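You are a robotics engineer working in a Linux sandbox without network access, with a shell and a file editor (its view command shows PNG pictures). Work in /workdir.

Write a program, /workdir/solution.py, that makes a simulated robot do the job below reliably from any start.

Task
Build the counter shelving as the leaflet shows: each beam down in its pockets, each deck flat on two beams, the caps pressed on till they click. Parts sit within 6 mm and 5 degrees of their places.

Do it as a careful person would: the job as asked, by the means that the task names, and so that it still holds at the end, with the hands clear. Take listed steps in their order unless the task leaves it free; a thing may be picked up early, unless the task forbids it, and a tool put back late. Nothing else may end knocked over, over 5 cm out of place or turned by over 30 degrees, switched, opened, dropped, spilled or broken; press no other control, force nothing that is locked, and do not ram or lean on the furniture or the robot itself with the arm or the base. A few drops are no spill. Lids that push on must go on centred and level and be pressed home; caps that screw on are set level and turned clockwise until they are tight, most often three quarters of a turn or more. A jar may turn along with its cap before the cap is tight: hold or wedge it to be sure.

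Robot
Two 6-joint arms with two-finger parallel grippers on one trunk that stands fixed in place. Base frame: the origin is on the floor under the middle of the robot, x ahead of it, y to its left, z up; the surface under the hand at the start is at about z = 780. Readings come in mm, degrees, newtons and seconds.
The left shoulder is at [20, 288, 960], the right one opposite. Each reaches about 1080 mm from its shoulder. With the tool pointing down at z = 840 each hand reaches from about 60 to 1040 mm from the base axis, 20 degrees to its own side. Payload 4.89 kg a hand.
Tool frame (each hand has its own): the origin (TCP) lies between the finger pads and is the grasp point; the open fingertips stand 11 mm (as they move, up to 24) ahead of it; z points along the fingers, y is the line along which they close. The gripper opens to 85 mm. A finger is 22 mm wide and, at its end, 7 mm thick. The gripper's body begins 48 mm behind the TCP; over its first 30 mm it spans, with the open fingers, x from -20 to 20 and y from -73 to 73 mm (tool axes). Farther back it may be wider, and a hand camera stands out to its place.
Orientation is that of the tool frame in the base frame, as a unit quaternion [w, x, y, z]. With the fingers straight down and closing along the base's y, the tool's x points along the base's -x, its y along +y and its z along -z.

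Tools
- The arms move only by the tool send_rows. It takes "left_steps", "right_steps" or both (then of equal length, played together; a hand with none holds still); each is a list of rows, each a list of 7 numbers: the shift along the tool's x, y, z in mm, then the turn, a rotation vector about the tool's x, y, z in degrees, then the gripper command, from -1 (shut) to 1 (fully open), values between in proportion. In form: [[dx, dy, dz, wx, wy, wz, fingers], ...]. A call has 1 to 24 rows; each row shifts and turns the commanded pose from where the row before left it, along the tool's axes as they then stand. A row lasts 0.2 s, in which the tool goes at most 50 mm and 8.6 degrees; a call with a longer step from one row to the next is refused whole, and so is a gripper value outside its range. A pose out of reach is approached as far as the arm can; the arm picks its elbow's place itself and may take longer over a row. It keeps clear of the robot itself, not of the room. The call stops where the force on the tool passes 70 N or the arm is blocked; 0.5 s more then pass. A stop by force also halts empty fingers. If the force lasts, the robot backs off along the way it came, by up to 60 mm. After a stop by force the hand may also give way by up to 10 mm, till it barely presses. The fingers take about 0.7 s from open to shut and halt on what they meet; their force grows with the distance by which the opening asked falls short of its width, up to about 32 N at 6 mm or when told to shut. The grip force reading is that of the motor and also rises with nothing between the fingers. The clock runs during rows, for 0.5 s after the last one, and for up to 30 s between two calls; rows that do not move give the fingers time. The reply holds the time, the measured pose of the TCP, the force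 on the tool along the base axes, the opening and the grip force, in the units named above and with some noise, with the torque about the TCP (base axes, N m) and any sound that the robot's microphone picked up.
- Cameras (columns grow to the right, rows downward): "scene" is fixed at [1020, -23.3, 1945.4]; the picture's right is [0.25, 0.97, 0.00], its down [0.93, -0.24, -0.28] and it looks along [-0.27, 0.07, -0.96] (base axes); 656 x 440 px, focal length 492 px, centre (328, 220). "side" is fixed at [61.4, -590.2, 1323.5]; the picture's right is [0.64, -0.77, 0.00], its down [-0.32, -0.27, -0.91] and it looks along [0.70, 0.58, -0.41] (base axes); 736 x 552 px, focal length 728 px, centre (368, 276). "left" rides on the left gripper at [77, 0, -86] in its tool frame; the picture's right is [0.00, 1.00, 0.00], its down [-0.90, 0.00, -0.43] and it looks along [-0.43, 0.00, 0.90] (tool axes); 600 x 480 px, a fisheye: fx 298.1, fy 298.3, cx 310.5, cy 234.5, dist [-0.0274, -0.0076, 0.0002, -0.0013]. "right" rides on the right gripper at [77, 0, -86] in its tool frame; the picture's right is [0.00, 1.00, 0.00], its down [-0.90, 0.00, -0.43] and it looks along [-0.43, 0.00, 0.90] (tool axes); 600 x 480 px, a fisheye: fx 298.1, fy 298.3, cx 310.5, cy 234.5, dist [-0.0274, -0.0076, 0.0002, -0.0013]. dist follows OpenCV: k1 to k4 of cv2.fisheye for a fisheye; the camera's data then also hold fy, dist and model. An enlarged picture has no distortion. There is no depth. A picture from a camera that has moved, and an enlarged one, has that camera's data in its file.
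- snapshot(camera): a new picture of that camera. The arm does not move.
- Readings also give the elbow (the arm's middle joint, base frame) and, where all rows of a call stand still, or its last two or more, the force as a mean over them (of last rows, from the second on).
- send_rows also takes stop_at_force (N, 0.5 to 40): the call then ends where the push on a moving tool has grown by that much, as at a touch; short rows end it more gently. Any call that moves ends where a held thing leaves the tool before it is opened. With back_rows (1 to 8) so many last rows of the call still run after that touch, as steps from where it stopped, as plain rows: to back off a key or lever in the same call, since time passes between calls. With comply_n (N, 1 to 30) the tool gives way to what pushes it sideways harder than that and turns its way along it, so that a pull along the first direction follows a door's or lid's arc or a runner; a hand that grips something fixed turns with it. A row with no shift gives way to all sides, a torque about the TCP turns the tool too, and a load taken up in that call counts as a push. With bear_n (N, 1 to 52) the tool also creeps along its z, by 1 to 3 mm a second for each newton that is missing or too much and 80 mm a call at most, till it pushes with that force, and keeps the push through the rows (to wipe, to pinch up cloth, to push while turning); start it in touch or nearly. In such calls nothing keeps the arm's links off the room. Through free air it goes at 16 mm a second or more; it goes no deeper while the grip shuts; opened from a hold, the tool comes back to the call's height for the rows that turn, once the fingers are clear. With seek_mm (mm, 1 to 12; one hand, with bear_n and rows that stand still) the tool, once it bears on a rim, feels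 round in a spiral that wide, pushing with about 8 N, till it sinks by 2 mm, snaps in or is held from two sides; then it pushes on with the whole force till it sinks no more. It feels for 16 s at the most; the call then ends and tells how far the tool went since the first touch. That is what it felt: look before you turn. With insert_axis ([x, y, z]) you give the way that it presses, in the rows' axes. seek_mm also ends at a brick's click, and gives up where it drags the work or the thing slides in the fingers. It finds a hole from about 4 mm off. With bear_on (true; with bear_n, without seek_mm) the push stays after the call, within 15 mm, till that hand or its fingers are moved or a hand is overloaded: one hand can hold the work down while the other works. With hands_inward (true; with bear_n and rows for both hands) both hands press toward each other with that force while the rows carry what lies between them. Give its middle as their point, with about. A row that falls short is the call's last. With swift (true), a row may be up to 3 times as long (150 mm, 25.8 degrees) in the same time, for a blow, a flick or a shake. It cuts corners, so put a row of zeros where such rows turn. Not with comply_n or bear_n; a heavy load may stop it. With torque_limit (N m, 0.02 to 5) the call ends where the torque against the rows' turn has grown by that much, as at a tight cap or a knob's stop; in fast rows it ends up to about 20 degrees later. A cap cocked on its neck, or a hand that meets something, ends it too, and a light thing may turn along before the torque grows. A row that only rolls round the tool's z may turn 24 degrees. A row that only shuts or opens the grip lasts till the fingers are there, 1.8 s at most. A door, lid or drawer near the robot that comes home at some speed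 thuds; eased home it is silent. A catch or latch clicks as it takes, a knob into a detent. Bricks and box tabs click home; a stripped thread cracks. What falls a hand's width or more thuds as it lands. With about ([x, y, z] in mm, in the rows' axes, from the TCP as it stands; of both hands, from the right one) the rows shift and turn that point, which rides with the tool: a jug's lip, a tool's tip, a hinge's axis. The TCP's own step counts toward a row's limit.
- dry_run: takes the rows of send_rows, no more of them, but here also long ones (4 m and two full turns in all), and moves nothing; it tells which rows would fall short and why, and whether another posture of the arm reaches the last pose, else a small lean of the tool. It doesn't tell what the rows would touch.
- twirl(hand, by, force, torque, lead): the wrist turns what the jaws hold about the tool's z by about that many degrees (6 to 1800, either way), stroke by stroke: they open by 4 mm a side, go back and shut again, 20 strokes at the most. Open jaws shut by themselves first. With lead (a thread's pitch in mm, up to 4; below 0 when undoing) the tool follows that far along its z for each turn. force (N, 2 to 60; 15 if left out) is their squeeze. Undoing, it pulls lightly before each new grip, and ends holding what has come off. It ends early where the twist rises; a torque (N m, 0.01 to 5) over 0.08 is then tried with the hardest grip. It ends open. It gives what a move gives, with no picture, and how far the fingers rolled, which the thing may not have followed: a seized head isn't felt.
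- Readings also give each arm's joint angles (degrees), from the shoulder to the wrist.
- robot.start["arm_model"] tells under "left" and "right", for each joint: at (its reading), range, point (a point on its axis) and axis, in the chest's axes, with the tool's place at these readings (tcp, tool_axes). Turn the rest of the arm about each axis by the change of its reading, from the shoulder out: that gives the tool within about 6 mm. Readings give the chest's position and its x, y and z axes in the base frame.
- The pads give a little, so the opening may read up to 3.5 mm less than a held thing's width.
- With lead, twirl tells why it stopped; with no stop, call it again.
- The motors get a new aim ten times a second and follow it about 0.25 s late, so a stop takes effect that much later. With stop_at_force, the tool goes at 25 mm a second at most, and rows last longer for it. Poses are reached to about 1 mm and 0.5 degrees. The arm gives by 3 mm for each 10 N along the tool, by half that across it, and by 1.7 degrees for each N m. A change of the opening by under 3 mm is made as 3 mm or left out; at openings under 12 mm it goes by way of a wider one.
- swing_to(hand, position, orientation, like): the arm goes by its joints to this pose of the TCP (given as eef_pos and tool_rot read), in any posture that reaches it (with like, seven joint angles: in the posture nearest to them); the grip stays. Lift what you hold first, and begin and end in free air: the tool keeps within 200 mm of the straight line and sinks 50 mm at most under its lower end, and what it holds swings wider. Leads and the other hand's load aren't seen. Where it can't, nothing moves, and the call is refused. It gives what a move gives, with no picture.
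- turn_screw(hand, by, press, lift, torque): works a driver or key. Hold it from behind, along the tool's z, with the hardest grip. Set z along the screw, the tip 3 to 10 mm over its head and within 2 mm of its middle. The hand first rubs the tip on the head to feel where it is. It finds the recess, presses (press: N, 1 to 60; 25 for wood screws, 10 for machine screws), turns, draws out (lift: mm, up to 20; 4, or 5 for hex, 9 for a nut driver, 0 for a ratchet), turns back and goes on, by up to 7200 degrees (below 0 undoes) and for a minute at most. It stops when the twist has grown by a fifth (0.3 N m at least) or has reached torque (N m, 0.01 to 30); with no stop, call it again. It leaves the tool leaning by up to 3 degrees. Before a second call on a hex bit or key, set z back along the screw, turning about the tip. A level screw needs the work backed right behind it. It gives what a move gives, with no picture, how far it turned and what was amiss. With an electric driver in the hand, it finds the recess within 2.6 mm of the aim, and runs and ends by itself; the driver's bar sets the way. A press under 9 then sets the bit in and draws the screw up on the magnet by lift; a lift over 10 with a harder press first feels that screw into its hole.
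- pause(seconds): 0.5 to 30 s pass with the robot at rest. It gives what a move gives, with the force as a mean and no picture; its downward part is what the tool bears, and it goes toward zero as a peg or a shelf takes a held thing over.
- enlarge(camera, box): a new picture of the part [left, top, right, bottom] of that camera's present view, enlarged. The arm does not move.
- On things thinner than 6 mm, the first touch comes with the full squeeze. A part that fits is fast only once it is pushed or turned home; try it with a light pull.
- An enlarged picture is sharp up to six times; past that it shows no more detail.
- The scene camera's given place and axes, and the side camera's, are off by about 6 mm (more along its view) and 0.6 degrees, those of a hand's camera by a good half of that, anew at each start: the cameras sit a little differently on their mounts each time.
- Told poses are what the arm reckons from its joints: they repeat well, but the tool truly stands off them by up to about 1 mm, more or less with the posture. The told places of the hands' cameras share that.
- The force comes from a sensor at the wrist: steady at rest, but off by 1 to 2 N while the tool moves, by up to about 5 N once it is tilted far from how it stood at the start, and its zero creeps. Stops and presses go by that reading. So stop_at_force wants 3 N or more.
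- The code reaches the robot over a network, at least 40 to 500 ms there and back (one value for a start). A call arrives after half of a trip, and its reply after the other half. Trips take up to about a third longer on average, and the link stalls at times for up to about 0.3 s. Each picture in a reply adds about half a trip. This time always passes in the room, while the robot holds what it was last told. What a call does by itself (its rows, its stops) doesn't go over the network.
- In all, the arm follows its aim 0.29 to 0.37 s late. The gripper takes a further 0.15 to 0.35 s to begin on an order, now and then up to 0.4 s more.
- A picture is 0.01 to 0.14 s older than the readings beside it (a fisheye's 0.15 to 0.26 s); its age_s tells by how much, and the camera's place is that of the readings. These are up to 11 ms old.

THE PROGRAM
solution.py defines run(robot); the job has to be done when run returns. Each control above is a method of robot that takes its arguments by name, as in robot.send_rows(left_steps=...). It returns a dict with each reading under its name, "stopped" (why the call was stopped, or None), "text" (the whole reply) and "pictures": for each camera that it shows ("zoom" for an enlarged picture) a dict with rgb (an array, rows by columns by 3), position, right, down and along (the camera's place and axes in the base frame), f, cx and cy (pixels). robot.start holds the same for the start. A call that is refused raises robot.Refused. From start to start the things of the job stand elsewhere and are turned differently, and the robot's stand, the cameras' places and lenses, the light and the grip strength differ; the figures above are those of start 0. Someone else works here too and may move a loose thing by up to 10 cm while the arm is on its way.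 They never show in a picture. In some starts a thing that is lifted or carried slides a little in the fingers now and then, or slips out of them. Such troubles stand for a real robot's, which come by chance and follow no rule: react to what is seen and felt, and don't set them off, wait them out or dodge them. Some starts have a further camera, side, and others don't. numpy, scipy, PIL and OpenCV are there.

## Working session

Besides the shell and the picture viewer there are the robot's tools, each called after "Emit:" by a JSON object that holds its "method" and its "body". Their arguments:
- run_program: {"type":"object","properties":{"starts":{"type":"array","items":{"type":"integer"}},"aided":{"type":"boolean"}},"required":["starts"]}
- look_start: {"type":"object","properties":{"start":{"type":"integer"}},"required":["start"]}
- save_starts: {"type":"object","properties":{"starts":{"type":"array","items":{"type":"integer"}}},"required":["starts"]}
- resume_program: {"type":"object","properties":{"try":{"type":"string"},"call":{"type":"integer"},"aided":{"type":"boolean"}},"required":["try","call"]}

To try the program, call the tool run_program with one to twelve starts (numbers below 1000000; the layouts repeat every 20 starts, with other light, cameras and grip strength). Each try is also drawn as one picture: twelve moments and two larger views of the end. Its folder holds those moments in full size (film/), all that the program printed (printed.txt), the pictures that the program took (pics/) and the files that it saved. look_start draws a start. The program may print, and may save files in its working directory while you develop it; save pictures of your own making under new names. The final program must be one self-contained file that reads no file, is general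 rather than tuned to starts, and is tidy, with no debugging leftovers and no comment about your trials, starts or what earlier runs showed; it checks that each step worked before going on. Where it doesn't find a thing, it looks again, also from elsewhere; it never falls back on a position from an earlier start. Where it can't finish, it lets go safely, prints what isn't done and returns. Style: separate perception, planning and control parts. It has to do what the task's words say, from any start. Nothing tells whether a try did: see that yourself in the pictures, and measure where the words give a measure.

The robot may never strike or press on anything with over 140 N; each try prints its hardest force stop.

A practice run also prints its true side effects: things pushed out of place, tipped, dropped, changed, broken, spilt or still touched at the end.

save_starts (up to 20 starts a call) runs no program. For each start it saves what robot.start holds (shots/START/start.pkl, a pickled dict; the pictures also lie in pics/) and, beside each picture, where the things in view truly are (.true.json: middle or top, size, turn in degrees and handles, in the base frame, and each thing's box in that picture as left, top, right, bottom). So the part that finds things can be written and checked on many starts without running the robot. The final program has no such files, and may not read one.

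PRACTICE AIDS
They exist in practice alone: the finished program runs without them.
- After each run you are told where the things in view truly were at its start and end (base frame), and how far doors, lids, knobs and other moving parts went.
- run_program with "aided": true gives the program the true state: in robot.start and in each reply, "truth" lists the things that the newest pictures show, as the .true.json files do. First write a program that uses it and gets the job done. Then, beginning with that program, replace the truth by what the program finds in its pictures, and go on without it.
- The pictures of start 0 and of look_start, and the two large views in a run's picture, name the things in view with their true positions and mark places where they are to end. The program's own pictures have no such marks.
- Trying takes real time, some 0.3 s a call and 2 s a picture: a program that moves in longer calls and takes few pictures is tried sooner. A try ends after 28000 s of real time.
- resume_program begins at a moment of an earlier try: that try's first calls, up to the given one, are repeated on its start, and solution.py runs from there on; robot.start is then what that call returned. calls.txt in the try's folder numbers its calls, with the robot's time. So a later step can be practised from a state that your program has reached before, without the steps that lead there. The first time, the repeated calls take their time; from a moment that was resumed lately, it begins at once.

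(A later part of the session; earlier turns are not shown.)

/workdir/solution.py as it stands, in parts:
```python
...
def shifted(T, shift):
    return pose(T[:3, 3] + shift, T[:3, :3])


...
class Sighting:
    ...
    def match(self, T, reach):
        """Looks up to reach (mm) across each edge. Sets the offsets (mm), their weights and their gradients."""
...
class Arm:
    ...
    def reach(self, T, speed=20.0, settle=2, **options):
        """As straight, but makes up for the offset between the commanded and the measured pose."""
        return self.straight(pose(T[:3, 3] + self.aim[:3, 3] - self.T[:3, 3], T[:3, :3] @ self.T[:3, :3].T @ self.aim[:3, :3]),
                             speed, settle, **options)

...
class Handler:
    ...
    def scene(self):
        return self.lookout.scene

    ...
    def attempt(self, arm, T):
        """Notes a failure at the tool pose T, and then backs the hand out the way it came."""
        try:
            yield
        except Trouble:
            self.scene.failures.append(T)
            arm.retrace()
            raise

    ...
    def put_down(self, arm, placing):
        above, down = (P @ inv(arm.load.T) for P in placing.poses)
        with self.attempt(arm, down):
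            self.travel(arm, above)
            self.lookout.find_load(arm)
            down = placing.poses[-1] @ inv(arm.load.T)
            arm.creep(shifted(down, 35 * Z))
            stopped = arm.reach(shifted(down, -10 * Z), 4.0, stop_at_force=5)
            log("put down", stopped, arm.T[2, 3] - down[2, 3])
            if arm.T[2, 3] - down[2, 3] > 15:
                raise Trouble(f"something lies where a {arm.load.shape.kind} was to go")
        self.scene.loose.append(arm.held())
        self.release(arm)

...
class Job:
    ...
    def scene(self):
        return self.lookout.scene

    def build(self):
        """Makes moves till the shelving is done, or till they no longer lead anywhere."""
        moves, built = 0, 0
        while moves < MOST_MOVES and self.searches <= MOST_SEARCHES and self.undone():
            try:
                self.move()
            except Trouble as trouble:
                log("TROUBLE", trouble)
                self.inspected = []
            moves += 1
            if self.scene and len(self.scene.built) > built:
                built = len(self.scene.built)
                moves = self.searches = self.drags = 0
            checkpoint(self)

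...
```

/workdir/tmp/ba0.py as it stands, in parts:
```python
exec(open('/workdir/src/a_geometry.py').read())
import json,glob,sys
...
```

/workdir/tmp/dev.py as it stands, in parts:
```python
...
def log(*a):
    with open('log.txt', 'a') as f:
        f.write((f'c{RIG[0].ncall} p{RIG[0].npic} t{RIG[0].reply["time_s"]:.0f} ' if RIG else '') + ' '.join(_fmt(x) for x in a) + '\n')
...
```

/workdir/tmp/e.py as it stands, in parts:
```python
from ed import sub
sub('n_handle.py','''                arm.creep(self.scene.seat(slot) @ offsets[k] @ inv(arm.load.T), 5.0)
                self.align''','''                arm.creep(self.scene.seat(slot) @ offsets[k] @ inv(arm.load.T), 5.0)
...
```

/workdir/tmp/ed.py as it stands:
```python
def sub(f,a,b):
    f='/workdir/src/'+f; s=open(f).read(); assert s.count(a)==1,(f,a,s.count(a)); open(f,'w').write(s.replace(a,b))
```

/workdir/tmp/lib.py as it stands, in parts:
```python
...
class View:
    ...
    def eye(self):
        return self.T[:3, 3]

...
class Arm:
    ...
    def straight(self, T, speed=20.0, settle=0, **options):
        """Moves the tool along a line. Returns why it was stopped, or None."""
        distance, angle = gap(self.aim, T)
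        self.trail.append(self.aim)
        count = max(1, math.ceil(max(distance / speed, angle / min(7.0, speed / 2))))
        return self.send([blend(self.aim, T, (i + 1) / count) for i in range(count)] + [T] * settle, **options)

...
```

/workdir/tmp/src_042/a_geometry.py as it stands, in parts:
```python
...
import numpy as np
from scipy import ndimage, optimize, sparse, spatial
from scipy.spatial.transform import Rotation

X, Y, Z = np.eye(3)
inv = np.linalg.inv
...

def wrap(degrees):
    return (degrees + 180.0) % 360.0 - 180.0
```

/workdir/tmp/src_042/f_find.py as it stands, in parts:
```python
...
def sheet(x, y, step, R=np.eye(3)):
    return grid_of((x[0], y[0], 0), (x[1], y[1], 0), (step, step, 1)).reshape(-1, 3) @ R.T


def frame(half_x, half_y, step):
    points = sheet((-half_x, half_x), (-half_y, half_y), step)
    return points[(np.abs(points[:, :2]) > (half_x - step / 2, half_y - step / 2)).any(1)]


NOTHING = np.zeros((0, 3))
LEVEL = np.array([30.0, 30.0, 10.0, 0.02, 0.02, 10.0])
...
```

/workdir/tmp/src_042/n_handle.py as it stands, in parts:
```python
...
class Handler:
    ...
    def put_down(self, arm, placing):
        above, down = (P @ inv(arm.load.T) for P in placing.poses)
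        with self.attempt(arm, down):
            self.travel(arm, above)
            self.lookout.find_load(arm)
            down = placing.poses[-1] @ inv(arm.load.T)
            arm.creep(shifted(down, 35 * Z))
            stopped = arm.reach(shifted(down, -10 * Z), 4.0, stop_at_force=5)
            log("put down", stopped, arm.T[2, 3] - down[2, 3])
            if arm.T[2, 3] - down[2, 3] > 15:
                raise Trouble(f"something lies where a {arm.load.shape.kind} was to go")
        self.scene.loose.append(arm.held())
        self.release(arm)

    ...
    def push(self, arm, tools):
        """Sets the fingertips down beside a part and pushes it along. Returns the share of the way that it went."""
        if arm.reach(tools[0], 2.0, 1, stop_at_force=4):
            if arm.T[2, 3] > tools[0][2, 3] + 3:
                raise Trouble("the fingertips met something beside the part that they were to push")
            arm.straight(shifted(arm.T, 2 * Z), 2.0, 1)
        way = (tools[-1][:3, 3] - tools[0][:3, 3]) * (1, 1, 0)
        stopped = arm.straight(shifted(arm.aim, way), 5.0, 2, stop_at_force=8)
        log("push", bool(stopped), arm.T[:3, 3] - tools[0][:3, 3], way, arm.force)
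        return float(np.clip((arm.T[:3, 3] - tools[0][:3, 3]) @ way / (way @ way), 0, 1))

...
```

```bash
cd /workdir; cat > tmp/final.py <<'EOF'
"""Builds the tidy solution from src (drops the development log lines)."""
import glob, re, ast, sys
src = ''.join(open(f).read() for f in sorted(glob.glob('/workdir/src/*.py')))
src = ''.join(l for l in src.splitlines(True) if not re.match(r'\s*(log|checkpoint)\(', l))
for a, b in [('except Trouble as trouble:\n                self.inspected', 'except Trouble:\n                self.inspected'),
             ('stopped = arm.reach(shifted(down, -10 * Z)', 'arm.reach(shifted(down, -10 * Z)')]:
    assert src.count(a) == 1, a
    src = src.replace(a, b)
src = open('/workdir/tmp/header.txt').read() + src
tree = ast.parse(src)
names = {}
for n in ast.walk(tree):
    k = n.id if isinstance(n, ast.Name) and isinstance(n.ctx, ast.Load) else n.attr if isinstance(n, ast.Attribute) and isinstance(n.ctx, ast.Load) else None
    if k: names[k] = names.get(k, 0) + 1
for n in ast.walk(tree):
    if isinstance(n, (ast.FunctionDef, ast.ClassDef)) and n.name not in names and not n.name.startswith('__') and n.name != 'run': print('unused def', n.name)
    if isinstance(n, ast.Attribute) and isinstance(n.ctx, ast.Store) and n.attr not in names: print('unused attr', n.attr, n.lineno)
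    if isinstance(n, ast.alias) and (n.asname or n.name) not in names: print('unused import', n.name)
    if isinstance(n, ast.FunctionDef):
        loads = {m.id for m in ast.walk(n) if isinstance(m, ast.Name) and isinstance(m.ctx, ast.Load)}
        for m in ast.walk(n):
            if isinstance(m, ast.Name) and isinstance(m.ctx, ast.Store) and m.id not in loads and m.id != '_': print('unused var', n.name, m.id)
            if isinstance(m, ast.arg) and m.arg not in loads and m.arg != 'self': print('unused arg', n.name, m.arg)
for n in tree.body:
    if isinstance(n, ast.Assign):
        for m in ast.walk(n):
            if isinstance(m, ast.Name) and isinstance(m.ctx, ast.Store) and m.id not in names: print('unused const', m.id)
open(sys.argv[1] if len(sys.argv) > 1 else '/workdir/solution.py', 'w').write(src)
print(len(src.splitlines()), 'lines; longest', max(map(len, src.splitlines())))
EOF
cat > tmp/header.txt <<'EOF'
"""Builds the counter shelving: four posts, then two beams and a deck on each of three levels, then four caps.

Perception fits models of the parts to the pictures of the hands' cameras. Planning chooses grasps, routes and
viewpoints in that scene. Control carries them out by sight and by feel, and checks each step before the next.
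Lengths are in mm, angles in degrees, and a pose is a 4 x 4 matrix in the base frame unless told otherwise.
"""
EOF
python3 tmp/final.py tmp/final_out.py; cat src/b_kinematics.py src/d_camera.py src/g_paths.py
```

```text
unused def wrap
unused var beam_shape tab
unused def frame
unused arg along_level target
unused import sparse
unused arg attitudes way
unused arg hand opening
unused arg attitudes fine
unused var push stopped
3095 lines; longest 158


# ---------------------------------------------------------------- arm kinematics

class Kinematics:
    """Closed-form model of one arm. The left arm is the right one's mirror image."""

    UPPER, FORE, OFFSET, WRIST, HAND = 425.0, 392.0, 134.0, 100.0, 242.0
    LOW = np.array([-168.0, -93.0, 6.0, -63.0, -167.0, -172.0])
    HIGH = np.array([168.0, 110.0, 161.0, 270.0, 167.0, 172.0])

    def __init__(self, side, start):
        self.flip = np.array([1.0, 1.0 if side == "right" else -1.0, 1.0])
        self.base = (np.array(start["arm_model"][side]["point"][0]) + start["chest position"]) * self.flip

    def chain(self, q):
        """Tool pose, and the joint points with the directions n (pitch axes) and k (wrist link)."""
        a, b, c, d, e, f = np.radians(q)
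        u, n = np.array([math.cos(a), math.sin(a), 0.0]), np.array([-math.sin(a), math.cos(a), 0.0])
        t = b + c - d + math.pi / 2
        elbow = self.base + self.UPPER * (math.sin(b) * u + math.cos(b) * Z)
        wrist = elbow + self.FORE * (math.sin(b + c) * u + math.cos(b + c) * Z)
        k = math.sin(t) * u + math.cos(t) * Z
        across = math.cos(t) * u - math.sin(t) * Z
        flange = wrist + self.OFFSET * n + self.WRIST * k
        z = math.cos(e) * n + math.sin(e) * across
        side = math.cos(e) * across - math.sin(e) * n
        x, y = -math.cos(f) * k - math.sin(f) * side, math.sin(f) * k - math.cos(f) * side
        m = self.flip
        T = pose((flange + self.HAND * z) * m, np.column_stack([x * m, y * m * m[1], z * m]))
        return T, [v * m for v in (self.base, elbow, wrist, flange, n, k)]

    def forward(self, q):
        return self.chain(q)[0]

    def inverse(self, T):
        """The joint angles (up to two wrist postures) that reach a tool pose."""
        m = self.flip
        p, x, z = T[:3, 3] * m, T[:3, 0] * m, T[:3, 2] * m
        dx, dy, dz = p - self.HAND * z - self.base
        if dx * dx + dy * dy < (self.OFFSET + 20) ** 2:
            return []
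        r = math.sqrt(dx * dx + dy * dy - self.OFFSET ** 2)
        a = math.atan2(dy, dx) - math.atan2(self.OFFSET, r)
        u, n = np.array([math.cos(a), math.sin(a), 0.0]), np.array([-math.sin(a), math.cos(a), 0.0])
        found = []
        for sign in (1.0, -1.0):
            e = sign * math.acos(np.clip(z @ n, -1, 1))
            t = math.atan2(-z[2] * sign, (z @ u) * sign)
            ru, rz = r - self.WRIST * math.sin(t), dz - self.WRIST * math.cos(t)
            cosine = (ru * ru + rz * rz - self.UPPER ** 2 - self.FORE ** 2) / (2 * self.UPPER * self.FORE)
            if abs(cosine) > 1:
                continue
            c = math.acos(cosine)
            b = math.atan2(ru, rz) - math.atan2(self.FORE * math.sin(c), self.UPPER + self.FORE * cosine)
            k = math.sin(t) * u + math.cos(t) * Z
            side = math.cos(e) * (math.cos(t) * u - math.sin(t) * Z) - math.sin(e) * n
            q = np.degrees([a, b, c, b + c + math.pi / 2 - t, e, math.atan2(-x @ side, -x @ k)])
            q[3] = (q[3] + 76.5) % 360 - 76.5
            if np.all(q >= self.LOW) and np.all(q <= self.HIGH):
                found.append(q)
        return found

    def posture(self, T):
        """Joint angles for a tool pose, with the wrist on the side that all paths keep to; None if out of reach."""
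        return next((q for q in self.inverse(T) if q[4] > 14), None)


# ---------------------------------------------------------------- perception: pictures

class Camera:
    """A camera's lens, and the correction to its told place."""

    def __init__(self, picture):
        self.f = np.array([picture["f"], picture.get("fy", picture["f"])])
        self.centre = np.array([picture["cx"], picture["cy"]])
        self.dist = picture["dist"] if picture.get("model") == "fisheye" else None
        self.size = np.array(picture["rgb"].shape[1::-1])
        self.correction = np.eye(4)
        self.table_tone = None

    def pixels(self, points):
        """Where points in the camera's frame fall in its plain picture."""
        if self.dist is None:
            return self.centre + self.f * points[:, :2] / np.maximum(points[:, 2:], 1e-3)
        off = np.maximum(np.linalg.norm(points[:, :2], axis=1), 1e-9)
        angle = np.minimum(np.arctan2(off, points[:, 2]), 1.2)
        bent = angle * (1 + sum(k * angle ** (2 * i + 2) for i, k in enumerate(self.dist)))
        return self.centre + self.f * points[:, :2] * (bent / off)[:, None]

    def crop(self, points, least=100):
        """The box to enlarge so as to show these points, or None if they are out of view."""
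        uv = self.pixels(points)
        uv = uv[(np.linalg.norm(uv - self.centre, axis=1) < 260) & (uv[:, 1] < 410)]
        if len(uv) < 0.2 * len(points):
            return None
        low, high = np.clip(uv.min(0) - 6, 0, self.size), np.clip(uv.max(0) + 6, 0, self.size)
        half = np.maximum(high - low, least) / 2
        middle = np.clip((low + high) / 2, half, self.size - half)
        return [int(v) for v in (*(middle - half), *(middle + half))]


def camera_pose(picture):
    axes = np.column_stack([picture["right"], picture["down"], picture["along"]])
    return pose(picture["position"], Rotation.from_matrix(axes).as_matrix())


class View:
    """An enlarged (pinhole) picture, with the parts of the robot that stood in its way."""

    def __init__(self, picture, camera, blockers=(), opening=None):
        self.rgb, self.camera, self.blockers, self.opening = picture["rgb"], camera, list(blockers), opening
        self.f, self.centre = picture["f"], np.array([picture["cx"], picture["cy"]]) - 0.5
        self.told, self.registration = camera_pose(picture), np.eye(4)
        self.size = np.array(self.rgb.shape[1::-1])
        self.layers = {}

    @property
    def T(self):
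        return self.registration @ self.told @ self.camera.correction

    @property
    def eye(self):
        return self.T[:3, 3]

    def blurred(self, blur):
        if blur not in self.layers:
            self.layers[blur] = cv2.GaussianBlur(self.rgb.astype(np.float32), (0, 0), blur) + 10
        return self.layers[blur]

    def project(self, points):
        """Pixels and depths of points in the base frame."""
        local = apply(inv(self.T), points)
        depth = np.maximum(local[..., 2], 1e-3)
        return self.centre + self.f * local[..., :2] / depth[..., None], depth

    def contains(self, uv, border=3):
        return np.all((uv >= border) & (uv < self.size - border), axis=-1)

    def local_rays(self, uv):
        rays = np.column_stack([(np.asarray(uv) - self.centre) / self.f, np.ones(len(uv))])
        return rays / np.linalg.norm(rays, axis=1, keepdims=True)

    def rays(self, uv):
        return self.local_rays(uv) @ self.T[:3, :3].T

    def on_level(self, uv, z):
        rays = self.rays(uv)
        return self.eye + rays * ((z - self.eye[2]) / np.minimum(rays[:, 2:], -1e-3))

    def depths(self, things, coarse=4):
        """Depth at which each pixel meets one of the things."""
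        grid = np.stack(np.meshgrid(*(np.arange(coarse / 2, n, coarse) for n in self.size)), -1)
        rays = np.dstack([(grid - self.centre) / self.f, np.ones(grid.shape[:2])]) @ self.T[:3, :3].T
        solids = Solids(things)
        depths = np.minimum([solids.entry(self.eye, row) for row in rays], 1e5).astype(np.float32)
        depths = cv2.erode(depths, np.ones((2, 2), np.uint8))
        return cv2.resize(depths, tuple(self.size), interpolation=cv2.INTER_NEAREST)

    def covered(self, things):
        """Mask of the pixels that show these things."""
        mask = np.zeros(self.rgb.shape[:2], np.uint8)
        for thing in things:
            for solid in thing.shape.solids:
                corners = apply(thing.T, solid)
                corners = (corners[:, None] + np.linspace(0, 0.5, 4)[:, None, None, None]
                           * (corners[None] - corners[:, None])).reshape(-1, 3)
                uv, depth = self.project(corners)
                if (depth > 12).sum() > 3:
                    hull = cv2.convexHull(np.clip(uv[depth > 12], -5000, 5000).round().astype(np.int32))
                    cv2.fillConvexPoly(mask, hull, 1)
        return mask


def sample(image, uv):
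    """Image values at sub-pixel places, in an array of any shape."""
    flat = np.asarray(uv, np.float32).reshape(-1, 2)
    padded = np.vstack([flat, np.zeros((-len(flat) % 512, 2), np.float32)]).reshape(-1, 512, 2)
    values = cv2.remap(image, padded, None, cv2.INTER_LINEAR, borderMode=cv2.BORDER_REPLICATE)
    return values.reshape(-1, *image.shape[2:])[:len(flat)].reshape(*uv.shape[:-1], *image.shape[2:])


# ---------------------------------------------------------------- planning: free space and paths

def strung(a, b, radius, count):
    return np.column_stack([np.linspace(a, b, count), np.full(count, radius)])


def link_spheres(joints):
    """Spheres round the upper arm and forearm, and round the wrist."""
    base, elbow, wrist, flange, n, k = joints
    limbs = [strung(base + 138 * n, elbow + 138 * n, 58, 8), strung(elbow, elbow + 138 * n, 60, 3),
             strung(elbow + 7 * n, wrist + 7 * n, 44, 9)]
    hub = flange - 100 * k
    return np.vstack(limbs), np.vstack([strung(wrist - 14 * n, hub, 43, 5), strung(hub - 12 * k, flange + 8 * k, 42, 4)])


class Space:
    """The room that one arm has among things and the other arm, with a load in its hand or without."""

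    def __init__(self, kinematics, solids, other_arm, opening, load=None):
        self.kinematics, self.solids, self.other_arm = kinematics, solids, other_arm
        self.posture, self.hand = kinematics.posture, hand_spheres(max(round(opening), 0))
        self.load = None if load is None else load.spheres()

    def hand_room(self, T, enough=30.0):
        return self.solids.clearance(moved(T, self.hand), enough)

    def load_room(self, T, enough=30.0):
        return enough if self.load is None else self.solids.clearance(moved(T, self.load), enough)

    def arm_room(self, q, enough=30.0):
        """Clearance of the links from things, and of the whole arm from the robot."""
        T, joints = self.kinematics.chain(q)
        limbs, wrist = link_spheres(joints)
        room = min(self.solids.clearance(limbs[8:], enough + 5), self.solids.clearance(wrist, enough + 5)) - 5
        front = moved(T, self.hand[::3] if self.load is None else np.vstack([self.hand[::3], self.load[::3]]))
        room = min(room, sphere_gap(front, limbs) - 5)
        return min(room, sphere_gap(np.vstack([front, limbs, wrist]), self.other_arm) - 8)

    def room(self, q, enough=30.0):
        T = self.kinematics.forward(q)
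        return min(self.hand_room(T, enough), self.load_room(T, enough), self.arm_room(q, enough))

    def line(self, A, B, step=8.0):
        """Postures along a straight move of the tool, or None if the arm can't follow it."""
        distance, angle = gap(A, B)
        postures = []
        for t in np.linspace(0, 1, 2 + int(max(distance, 4 * angle) / step)):
            q = self.posture(blend(A, B, t))
            if q is None or postures and np.abs(q - postures[-1]).max() > 25:
                return None
            postures.append(q)
        return postures

    def exit(self, T, need=14.0):
        """The pose to which a short straight move leads from a tight place into the most room, up to need."""
        q = self.posture(T)
        best, most = T, need if q is None else self.room(q)
        least = min(most, 2.0) - 1
        back, home = -T[:3, 2], unit((self.kinematics.base * self.kinematics.flip - T[:3, 3]) * (1, 1, 0))
        for way in (back, Z, unit(back + Z), unit(back * (1, 1, 0) + 0.2 * Z), unit(home + Z), home, Y, -Y):
            for far in np.arange(6, 150, 6.0) if most < need else ():
                q = self.posture(shifted(T, far * way))
                room = least - 1 if q is None else self.room(q)
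                if room > most + 1:
                    best, most = shifted(T, far * way), room
                if room < least or most >= need:
                    break
        return best

    def free(self, a, b, need):
        """Whether the joints can go straight from a to b; steps as far as the clearance allows."""
        length = max(sweep(a, b), 1e-6)
        done = 0.0
        while done < length:
            room = self.room(a + (b - a) * done / length, 60.0)
            if room < need:
                return False
            done += max(room - need / 2, 5.0) * 1.3
        return True

    def path(self, start, goal, need=12.0):
        """Postures that lead from start to goal, or None."""
        need = max(min(need, self.room(start) - 1, self.room(goal) - 1), -1.0)
        if self.free(start, goal, need):
            return [start, goal]
        for height in (60, 130, 220):
            points = [start, self.raised(start, height), self.raised(goal, height), goal]
            if all(self.free(a, b, need) for a, b in zip(points, points[1:])):
                return self.shortened(points, need)
        points = self.explore(start, goal, need)
        return points and self.shortened(points, need)

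    def raised(self, q, height):
        T = self.kinematics.forward(q)
        inward = unit((self.kinematics.base * self.kinematics.flip - T[:3, 3]) * (1, 1, 0))
        options = (self.posture(shifted(T, height * Z + back * inward)) for back in (0, 40, 100, 180))
        return next((p for p in options if p is not None and p[2] > 20), q)

    def explore(self, start, goal, need, rounds=700):
        """Grows a tree from each end until they meet."""
        trees, rng = [([start], [-1]), ([goal], [-1])], np.random.default_rng(0)
        low = np.maximum(np.minimum(start, goal) - (30, 35, 35, 50, 45, 60), self.kinematics.LOW)
        high = np.minimum(np.maximum(start, goal) + (30, 15, 45, 50, 45, 60), self.kinematics.HIGH)
        low[4] = max(low[4], 16)

        def grow(tree, target, reach):
            nodes, parents = tree
            nearest = int(np.argmin(sweep(np.array(nodes), target)))
            q = nodes[nearest] + (target - nodes[nearest]) * min(1, reach / max(sweep(nodes[nearest], target), 1e-6))
            if self.room(q) < need or not self.free(nodes[nearest], q, need):
                return False
            nodes.append(q)
            parents.append(nearest)
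            return True

        def branch(tree):
            chain, i = [], len(tree[0]) - 1
            while i >= 0:
                chain.append(tree[0][i])
                i = tree[1][i]
            return chain

        for turn in range(rounds):
            one, other = trees[turn % 2], trees[1 - turn % 2]
            if grow(one, rng.uniform(low, high), rng.choice((40, 150))) and grow(other, one[0][-1], 1e6):
                return branch(trees[0])[::-1] + branch(trees[1])[1:]
        return None

    def shortened(self, points, need):
        for _ in range(2):
            points = [p for a, b in zip(points, points[1:]) for p in (a, (a + b) / 2)] + points[-1:]
            kept, i = [points[0]], 0
            while i < len(points) - 1:
                i = next(j for j in range(len(points) - 1, i, -1) if j == i + 1 or self.free(points[i], points[j], need))
                kept.append(points[i])
            points = kept[::-1]
        return points


def sweep(a, b):
    """About how far (mm) the hand and its load move between two postures."""
    d = np.radians(b - a)
    pitch = d[..., 1] + d[..., 2] - d[..., 3]
    return np.sqrt((850 * d[..., 0]) ** 2 + (430 * d[..., 1]) ** 2 + (400 * (d[..., 1] + d[..., 2])) ** 2
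                   + (330 * pitch) ** 2 + (300 * d[..., 4]) ** 2 + (160 * d[..., 5]) ** 2)


def sphere_gap(a, b):
    return float((spatial.distance.cdist(a[:, :3], b[:, :3]) - a[:, 3:] - b[:, 3]).min())
```

```bash
cd /workdir; grep -n "tab\b" src/c_shapes.py; cat src/c_shapes.py | sed -n 1,358p
```

```text
137:    for s, tab in zip((-1, 1), tabs):


# ---------------------------------------------------------------- shapes (mm)

CORNER_SIGNS = np.array(list(itertools.product((-1, 1), repeat=3)), float)
FACE_CORNERS = [(0, 1, 3, 2), (4, 6, 7, 5), (0, 4, 5, 1), (2, 3, 7, 6), (0, 2, 6, 4), (1, 5, 7, 3)]

# What sets a surface off from its surroundings, as weights on log red, green and blue.
ANY = np.zeros(3)
LIGHT = np.ones(3) / 3
DARK = -LIGHT
TEAL = np.array([-1.0, 0.5, 0.5])
ORANGE = np.array([1.0, -0.5, -0.5]) * 0.6


def block(x, y, z):
    return np.array(list(itertools.product(sorted(x), sorted(y), sorted(z))), float)


def box(half_x, half_y, z):
    return block((-half_x, half_x), (-half_y, half_y), z)


def padded(points, margin):
    return (np.reshape(points, (-1, 1, 3)) + margin * CORNER_SIGNS).reshape(-1, 3)


def tapered(half_low, half_high, z):
    corners = box(1, 1, z)
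    corners[0::2, :2] *= half_low
    corners[1::2, :2] *= half_high
    return corners


def planes_of(corners):
    """Outward planes (normal, offset) of a six-sided piece."""
    faces = corners[FACE_CORNERS]
    normals = np.cross(faces[:, 2] - faces[:, 0], faces[:, 3] - faces[:, 1])
    normals /= np.linalg.norm(normals, axis=1, keepdims=True)
    middles = faces.mean(1)
    normals *= np.sign(((middles - corners.mean(0)) * normals).sum(1))[:, None]
    return np.column_stack([normals, (normals * middles).sum(1)])


def fill(corners, radius):
    """Spheres (x, y, z, r) that stand in for a box."""
    low, high = corners.min(0), corners.max(0)
    radius = min(radius, (high - low).min() / 2)
    rows = [np.linspace(a + radius, b - radius, 1 + math.ceil((b - a - 2 * radius) / max(1.2 * radius, 4.5) - 0.01))
            for a, b in zip(low, high)]
    return np.array([[*p, radius] for p in itertools.product(*rows)])


class Shape:
    """A rigid thing: solid pieces, and points on the edges that show in pictures.

    An edge point has a place, a tangent, the normals of its two faces, the way out of the
    surface and the surface's contrast. Outline points show only where one face is turned away."""

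    def __init__(self, kind, solids, spacing=6.0, symmetries=None):
        self.kind, self.solids, self.spacing = kind, np.array(solids), spacing
        self.planes = np.array([planes_of(c) for c in solids])
        self.symmetries = [pose(rotation=R) for R in symmetries or (np.eye(3), rot(Z, 180))]
        self.edges = np.zeros((0, 20))
        self.spheres, self.coloured = np.zeros((0, 4)), slice(None)

    def line(self, a, b, face, other, out, contrast, outline, detail=0.0):
        a, b = np.asarray(a, float), np.asarray(b, float)
        count = max(1, round(np.linalg.norm(b - a) / self.spacing))
        rows = [[*(a + (b - a) * (i + 0.5) / count), *unit(b - a), *face, *other, *unit(out), *contrast, outline, detail]
                for i in range(count)]
        self.edges = np.vstack([self.edges, rows])

    def outline(self, corners, contrast, shortest=3.5, without=(), creases=False):
        normals = planes_of(corners)[:, :3]
        for i, j in itertools.combinations(range(6), 2):
            ends = corners[sorted(set(FACE_CORNERS[i]) & set(FACE_CORNERS[j]))]
            if len(ends) == 2 and np.linalg.norm(ends[1] - ends[0]) >= shortest and not {i, j} & set(without):
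                self.line(*ends, normals[i], normals[j], normals[i] + normals[j], contrast, True)
                if creases:
                    self.line(*ends, normals[i], normals[j], normals[i] + normals[j], ANY, False)

    def patch(self, points, normal, contrast, detail=0.0, closed=True, hole=False):
        """The border of a flat patch; detail is its least size, for views too coarse to show it."""
        points = np.asarray(points, float)
        for a, b in list(zip(points, np.roll(points, -1, 0)))[:None if closed else -1]:
            out = np.cross(b - a, normal)
            out *= math.copysign(1, out @ (a - points.mean(0))) * (-1 if hole else 1)
            self.line(a, b, normal, normal, out, contrast, False, detail)


POST_LENGTH, POCKET_FLOOR, POCKET_HEIGHT, LEVEL_PITCH = 250.0, 62.0, 18.0, 75.0
SOCKET_X, SOCKET_Y, SOCKET_DEPTH, PLATE_THICKNESS, MAT_THICKNESS = 40.0, 110.0, 34.0, 8.0, 8.0
BEAM_HEIGHT, DECK_CLEAT, CAP_HEIGHT, CAP_ROOF = 22.0, 7.0, 18.0, 5.5


def post_shape():
    """Origin in the middle, z toward the top end, x toward the pockets."""
    pockets = [block((10 * s, 22 * s), (-6, 6), (-67 + LEVEL_PITCH * k, -45 + LEVEL_PITCH * k))
               for k in range(3) for s in (-1, 1)]
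    shape = Shape("post", [box(10, 7, (-125, 125))] + pockets, 7.0)
    shape.outline(box(10, 7, (-122.5, 122.5)), DARK, without=(4, 5))
    shape.outline(tapered((9, 6), (10, 7), (-125, -122.5)), DARK)
    shape.outline(tapered((10, 7), (9, 6), (122.5, 125)), DARK)
    for pocket in pockets:
        shape.outline(pocket, ANY)
    for side, k in itertools.product((-1, 1), range(10)):
        z, y = -73.0 + 19 * k, 7.0 * side
        head = [(3.5 * math.sin(a), y, z - 3.5 * math.cos(a)) for a in np.radians([45, 135, 225, 315])]
        shape.patch(np.array(head) * [1.29, 1, 1.29] - [0, 0, 0.29 * z], side * Y, LIGHT, 5.0, closed=False)
        shape.line((-1.5, y, z - 7.6), (1.5, y, z - 7.6), side * Y, side * Y, -Z, LIGHT, False, 3.0)
    shape.spheres = np.vstack([fill(shape.solids[0], 7)] + [fill(p, 6) for p in pockets])
    shape.coloured = np.abs(shape.spheres[:, 0]) < 10
    return shape


def glossy_post_shape(post):
    """A post's edges as they show from low over the bench, where its top mirrors the light."""
    shape = Shape("post", post.solids, 3.5)
    for piece in (box(9.8, 6.8, (-124.8, 124.8)), *post.solids[1:]):
        shape.outline(piece, ANY, creases=True)
    return shape


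def bar_shape():
    """A post's long edges alone."""
    shape = Shape("post", [box(10, 7, (-125, 125))], 12.0)
    shape.outline(box(10, 7, (-108, 108)), DARK, without=(4, 5))
    return shape


def beam_shape():
    """Origin in the middle, x along the beam, z up. The end tabs taper to an edge that is flush with the underside."""
    tabs = [block((85.5 * s, 98.5 * s), (-1.5, 1.5), (-11, 8)) for s in (-1, 1)]
    shape = Shape("beam", [box(85.5, 4, (-11, 11))] + tabs, 5.0)
    shape.outline(box(85.4, 3.85, (-10.85, 10.85)), TEAL, without=(0, 1), creases=True)
    for s, tab in zip((-1, 1), tabs):
        shape.outline(block((86 * s, 98.4 * s), (-1.4, 1.4), (-10.7, 8)), TEAL, 2.0, without=((1 - s) // 2,))
        for side in (-Y, Y):
            shape.patch([(x * s, 1.5 * side[1], -8.4) for x in (86, 98)], side, ANY, 2.5, closed=False)
    shape.spheres = np.vstack([fill(shape.solids[0], 4)] + [fill(t, 1.5) for t in tabs])
    return shape


def deck_shape():
    """Origin in the middle of the plate's underside, x along the deck, z up."""
    plate, handle, cleats = box(84, 44, (0, 4)), box(2.5, 38, (4, 30)), box(70, 35, (-DECK_CLEAT, 0))
    shape = Shape("deck", [plate, handle, cleats], 7.0)
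    shape.patch(plate[[1, 3, 7, 5]], Z, ANY)
    for s in (-1, 1):
        shape.line((2.4 * s, -32, 30), (2.4 * s, 32, 30), Z, Z, s * X, LIGHT, False)
        shape.line((2.5 * s, -38, 4), (2.5 * s, 38, 4), s * X, s * X, -Z, ANY, False)
    shape.spheres = np.vstack([fill(box(84, 44, (-2, 6)), 4), fill(handle, 2.5)])
    shape.coloured = shape.spheres[:, 2] > 26
    return shape


def cap_shape():
    """Origin in the middle, x along the long side, z toward the closed top."""
    shape = Shape("cap", [box(13, 10, (-9, 9))], 3.5)
    shape.outline(box(12.9, 9.9, (-9, 8.8)), ORANGE)
    for (out, along), side, up in itertools.product(((13 * X, 8 * Y), (10 * Y, 11 * X)), (-1, 1), (-Z, Z)):
        seam = side * out + (CAP_HEIGHT / 2 - CAP_ROOF) * Z + 0.25 * up
        shape.line(seam - along, seam + along, side * unit(out), side * unit(out), -up, LIGHT, False, 0.7)
    shape.spheres = fill(shape.solids[0], 5)
    return shape


def base_shape():
    """Origin in the middle of the plate's top, y along the shelving."""
    plate = box(67.3, 139.2, (-PLATE_THICKNESS, 0))
    sockets = [box(10.9, 13.9, (0, SOCKET_DEPTH)) + (SOCKET_X * i, SOCKET_Y * j, 0) for i in (-1, 1) for j in (-1, 1)]
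    shape = Shape("base", [plate] + sockets, 5.0)
    for socket in sockets:
        middle = socket[1::2].mean(0)
        shape.patch(socket[[1, 3, 7, 5]], Z, LIGHT)
        shape.patch(box(9.3, 12.3, (0, 0))[[1, 3, 7, 5]] + middle, Z, LIGHT, 2.0, hole=True)
        shape.outline(socket, DARK, without=(5,))
    shape.spacing = 15.0
    shape.patch(plate[[1, 3, 7, 5]], Z, ANY)
    return shape


def tray_shape():
    """The U-shaped mat with its beam rails and post holders. Origin on its top, under the base."""
    front, bay, back, inner, outer = -62.0, 85.0, 278.0, 217.7, 440.0
    mats = [block((front, back), (s * inner, s * outer), (-MAT_THICKNESS, 0)) for s in (-1, 1)]
    mats.append(block((front, bay), (-inner, inner), (-MAT_THICKNESS, 0)))
    rails = [box(2, 60, (0, 8)) + (-42.5 + 33.06 * k + s * 7.3, -329.5, 0) for k in range(6) for s in (-1, 1)]
    holders = [box(13.5, 16.3, (0, 30)) + (x, y, 0) for x in (175, 242.5) for y in (-274.3, -374.2)]
    shape = Shape("tray", mats + rails + holders, 23.0, [np.eye(3)])
    rim = [(front, -outer), (back, -outer), (back, -inner), (bay, -inner), (bay, inner), (back, inner), (back, outer), (front, outer)]
    for a, b in zip(rim, rim[1:] + rim[:1]):
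        out = unit(np.cross((*np.subtract(b, a), 0), Z))
        for z, face in ((0, Z), (-MAT_THICKNESS, -Z)):
            shape.line((*a, z), (*b, z), face, out, out, 0.8 * TEAL + 0.3 * DARK, True)
    shape.spacing = 7.0
    for holder in holders:
        shape.outline(holder, ORANGE)
    return shape


STAND_HALF_WIDTH, STAND_PANEL, STAND_FOLD = 210.0, 299.0, rot(Y, -60.4)


def stand_shape():
    """The leaflet's stand. Origin in the middle of its fold, x along its foot plate."""
    panel = block((0, STAND_PANEL), (-STAND_HALF_WIDTH, STAND_HALF_WIDTH), (-3, 0)) @ STAND_FOLD.T + 2.5 * Z
    plate = block((0, 192), (-STAND_HALF_WIDTH, STAND_HALF_WIDTH), (-1, 3))
    gusset = np.array([(x, y, z) for pair in (((0, 0), (120, 208)), ((183, 0), (123, 208))) for y in (-1.5, 1.5) for x, z in pair])
    shape = Shape("stand", [panel, plate, gusset + 126 * Y, gusset - 126 * Y], 14.0, [np.eye(3)])
    shape.outline(panel, LIGHT)
    shape.outline(plate, LIGHT)
    return shape


POST, BAR, BEAM, DECK, CAP = post_shape(), bar_shape(), beam_shape(), deck_shape(), cap_shape()
BASE, TRAY, STAND, GLOSSY_POST = base_shape(), tray_shape(), stand_shape(), glossy_post_shape(POST)
LENGTHS = {POST: Z, BEAM: X}
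MATS, FITTINGS = Shape("mats", TRAY.solids[:3]), Shape("fittings", TRAY.solids[3:])

MAX_OPENING = 85.0
CAMERA_MOUNT = pose((77, 0, -86), np.column_stack([Y, (-0.9027, 0, -0.4303), (-0.4303, 0, 0.9027)]))


def fingertip(opening):
    """How far the fingertips stand ahead of the TCP."""
    return 24.5 - 57.0 + math.sqrt(57.0 ** 2 - (opening / 2 - 5.2) ** 2) + 0.5 * opening / MAX_OPENING


def hand_blocks(opening):
    """The gripper's pieces, each with the radius of the spheres that fill it."""
    half, tip = opening / 2, fingertip(opening)
    elbow, elbow_z = 61 + 12 * math.sin(opening / MAX_OPENING * math.pi / 2), -61 - 0.3 * opening
    pieces = [(box(20, 42, (-100, -47)), 14), (block((-55, -30), (-17, 17), (-119, -81)), 12),
              (block((64, 97), (-15, 15), (-115, -82)), 14), (block((37, 68), (-6, 6), (-124, -102)), 6)]
    for s in (-1, 1):
        middle = (half + 29 + elbow) / 2
        pieces += [(block((-11, 11), (s * half, s * (half + 6.6)), (tip - 37.5, tip)), 3.3),
                   (block((-7.5, 7.5), (s * (half + 5), s * (half + 12.5)), (tip - 40, tip - 6)), 3.8),
                   (block((-19, 19), (s * (half + 1), s * (half + 30)), (tip - 54, tip - 38)), 8),
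                   (block((-15, 15), (s * (middle - 18), s * (middle + 4)), (elbow_z + 6, tip - 50)), 9),
                   (block((-15, 15), (s * 40, s * elbow), (elbow_z - 12, elbow_z + 12)), 10)]
    return pieces


@functools.lru_cache(None)
def hand_spheres(opening):
    body = [[0, 0, z, 39.0] for z in np.linspace(-125, -262, 8)] + [[0, 0, -108, 30.0]]
    return np.vstack([fill(c, r) for c, r in hand_blocks(opening)] + [body])


@functools.lru_cache(None)
def hand_shape(opening):
    """The gripper as something that hides things in pictures."""
    links = [block((-20, 20), (s * 6, s * (opening / 2 + 10)), (-50, fingertip(opening) - 38)) for s in (-1, 1)]
    return Shape("hand", [c for c, _ in hand_blocks(opening)] + links + [box(39, 39, (-300, -100))])


def finger_shape():
    """The edges of the wide open pads that the hand's own camera sees."""
    shape = Shape("fingers", [box(1, 1, (-60, -58))], 1.5)
    half, tip, back = 42.6, 11.1, -26.35
    for s in (-1, 1):
        rubber, inner, outer = s * half, s * (half + 1.31), s * (half + 6.43)
        for a, b, face, out, contrast in (
                ((11, inner, back + 2), (11, inner, back + 29), X, -s * Y, LIGHT),
                ((11, outer, back + 2), (11, outer, back + 20), X, s * Y, LIGHT),
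                ((7, inner + 0.5 * s, back), (7, inner + 3.5 * s, back), -Z, -X, LIGHT),
                ((7.5, inner, back), (10.7, inner, back), -Z, -s * Y, LIGHT),
                ((-11.1, rubber, back + 3), (-11.1, rubber, back + 28), -s * Y, -X, DARK),
                ((-6, rubber, tip), (6, rubber, tip), -s * Y, Z, DARK)):
            shape.line(a, b, face, face, out, contrast, False)
    return shape


class Thing:
    """A shape at a pose in the base frame."""

    def __init__(self, shape, T, score=1.0, support=0.0):
        self.shape, self.T, self.score, self.support, self.merit = shape, T, score, support, score

    @property
    def at(self):
        return self.T[:3, 3]

    def planes(self):
        normals = self.shape.planes[..., :3] @ self.T[:3, :3].T
        return np.concatenate([normals, self.shape.planes[..., 3:] + (normals @ self.at)[..., None]], -1)

    def corners(self):
        return apply(self.T, self.shape.solids.reshape(-1, 3))

    def spheres(self):
        return moved(self.T, self.shape.spheres)


def joined(things):
    """Several things as a rigid one, in the frame of the first."""
    offsets = [inv(things[0].T) @ thing.T for thing in things]
    shape = Shape("shelving", np.concatenate([apply(T, thing.shape.solids) for T, thing in zip(offsets, things)]))
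    for T, thing in zip(offsets, things):
        edges = thing.shape.edges.copy()
        edges[:, :15] = (edges[:, :15].reshape(-1, 3) @ T[:3, :3].T).reshape(-1, 15)
        edges[:, :3] += T[:3, 3]
        shape.edges = np.vstack([shape.edges, edges])
    return Thing(shape, things[0].T)


def moved(T, spheres):
    return np.column_stack([apply(T, spheres[:, :3]), spheres[:, 3]])


class Solids:
    """Things merged for distance and line-of-sight questions."""

    def __init__(self, things, clutter=None):
        self.clutter = clutter
        self.planes = np.concatenate([t.planes() for t in things]) if things else np.zeros((0, 6, 4))

    @staticmethod
    def distances(planes, points):
        d = (points @ planes[..., :3].reshape(-1, 3).T - planes[..., 3].ravel()).reshape(len(points), -1, 6)
        outside = np.maximum(d, 0)
        return np.sqrt(np.einsum("ijk,ijk->ij", outside, outside)) + np.minimum(d.max(2), 0)

    def near(self, points, reach):
        middle = (points.min(0) + points.max(0)) / 2
        reach += np.linalg.norm(points - middle, axis=1).max()
        return self.planes[self.distances(self.planes, middle[None])[0] < reach] if len(self.planes) else self.planes

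    def clearance(self, spheres, enough=30.0):
        """Least distance between the spheres and the solids, counted up to enough."""
        enough = min(enough, self.clutter.clearance(spheres)) if self.clutter else enough
        planes = self.near(spheres[:, :3], spheres[:, 3].max() + max(enough, 0))
        if not len(planes):
            return enough
        return min(enough, float((self.distances(planes, spheres[:, :3]).min(1) - spheres[:, 3]).min()))

    def gaps(self, spheres):
        """Distance of each sphere from the solids, counted up to 30."""
        planes = self.near(spheres[:, :3], 45.0)
        return self.distances(planes, spheres[:, :3]).min(1) - spheres[:, 3] if len(planes) else np.full(len(spheres), 30.0)

    def entry(self, eye, rays, skin=0.0):
        """At what multiple of each ray it first enters a solid that is shrunk by skin; infinite if never."""
        if not len(self.planes) or not len(rays):
            return np.full(len(rays), np.inf)
        normals = self.planes[..., :3].reshape(-1, 3)
        rate = rays @ normals.T
        rate[np.abs(rate) < 1e-9] = 1e-9
        t = (self.planes[..., 3].ravel() - skin - normals @ eye) / rate
        enter = np.where(rate < 0, t, 0).reshape(len(rays), -1, 6).max(2)
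        leave = np.where(rate > 0, t, np.inf).reshape(len(rays), -1, 6).min(2)
        return np.where((enter > 0) & (enter < leave), enter, np.inf).min(1)

    def hide(self, eye, points):
        return self.entry(eye, points - eye, 0.4) < 1
```

```bash
cd /workdir/tmp; python3 - <<'EOF'
from ed import sub
sub('c_shapes.py','for s, tab in zip((-1, 1), tabs):','for s in (-1, 1):')
sub('a_geometry.py','''

def wrap(degrees):
    return (degrees + 180.0) % 360.0 - 180.0
''','')
sub('a_geometry.py','optimize, sparse, spatial','optimize, spatial')
sub('a_geometry.py','''X, Y, Z = np.eye(3)''','''
# ---------------------------------------------------------------- geometry

X, Y, Z = np.eye(3)''')
sub('f_find.py','''def frame(half_x, half_y, step):
    points = sheet((-half_x, half_x), (-half_y, half_y), step)
    return points[(np.abs(points[:, :2]) > (half_x - step / 2, half_y - step / 2)).any(1)]


''','')
sub('n_handle.py','''        stopped = arm.straight(shifted(arm.aim, way), 5.0, 2, stop_at_force=8)
        log("push", bool(stopped), ''','''        arm.straight(shifted(arm.aim, way), 5.0, 2, stop_at_force=8)
        log("push", ''')
sub('n_handle.py','''            stopped = arm.reach(shifted(down, -10 * Z), 4.0, stop_at_force=5)
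            log("put down", stopped, ''','''            arm.reach(shifted(down, -10 * Z), 4.0, stop_at_force=5)
            log("put down", ''')
EOF
python3 - <<'EOF'
s=open('/workdir/tmp/final.py').read()
s=s.replace(""",
             ('stopped = arm.reach(shifted(down, -10 * Z)', 'arm.reach(shifted(down, -10 * Z)')]""","]")
open('/workdir/tmp/final.py','w').write(s)
EOF
cd ..; python3 tmp/final.py tmp/final_out.py; awk 'length>140' tmp/final_out.py | wc -l; tmp/build.sh tmp/dev.py; cp -r src tmp/src_044
```

```text
unused arg along_level target
unused arg attitudes way
unused arg hand opening
unused arg attitudes fine
3089 lines; longest 158
10
```

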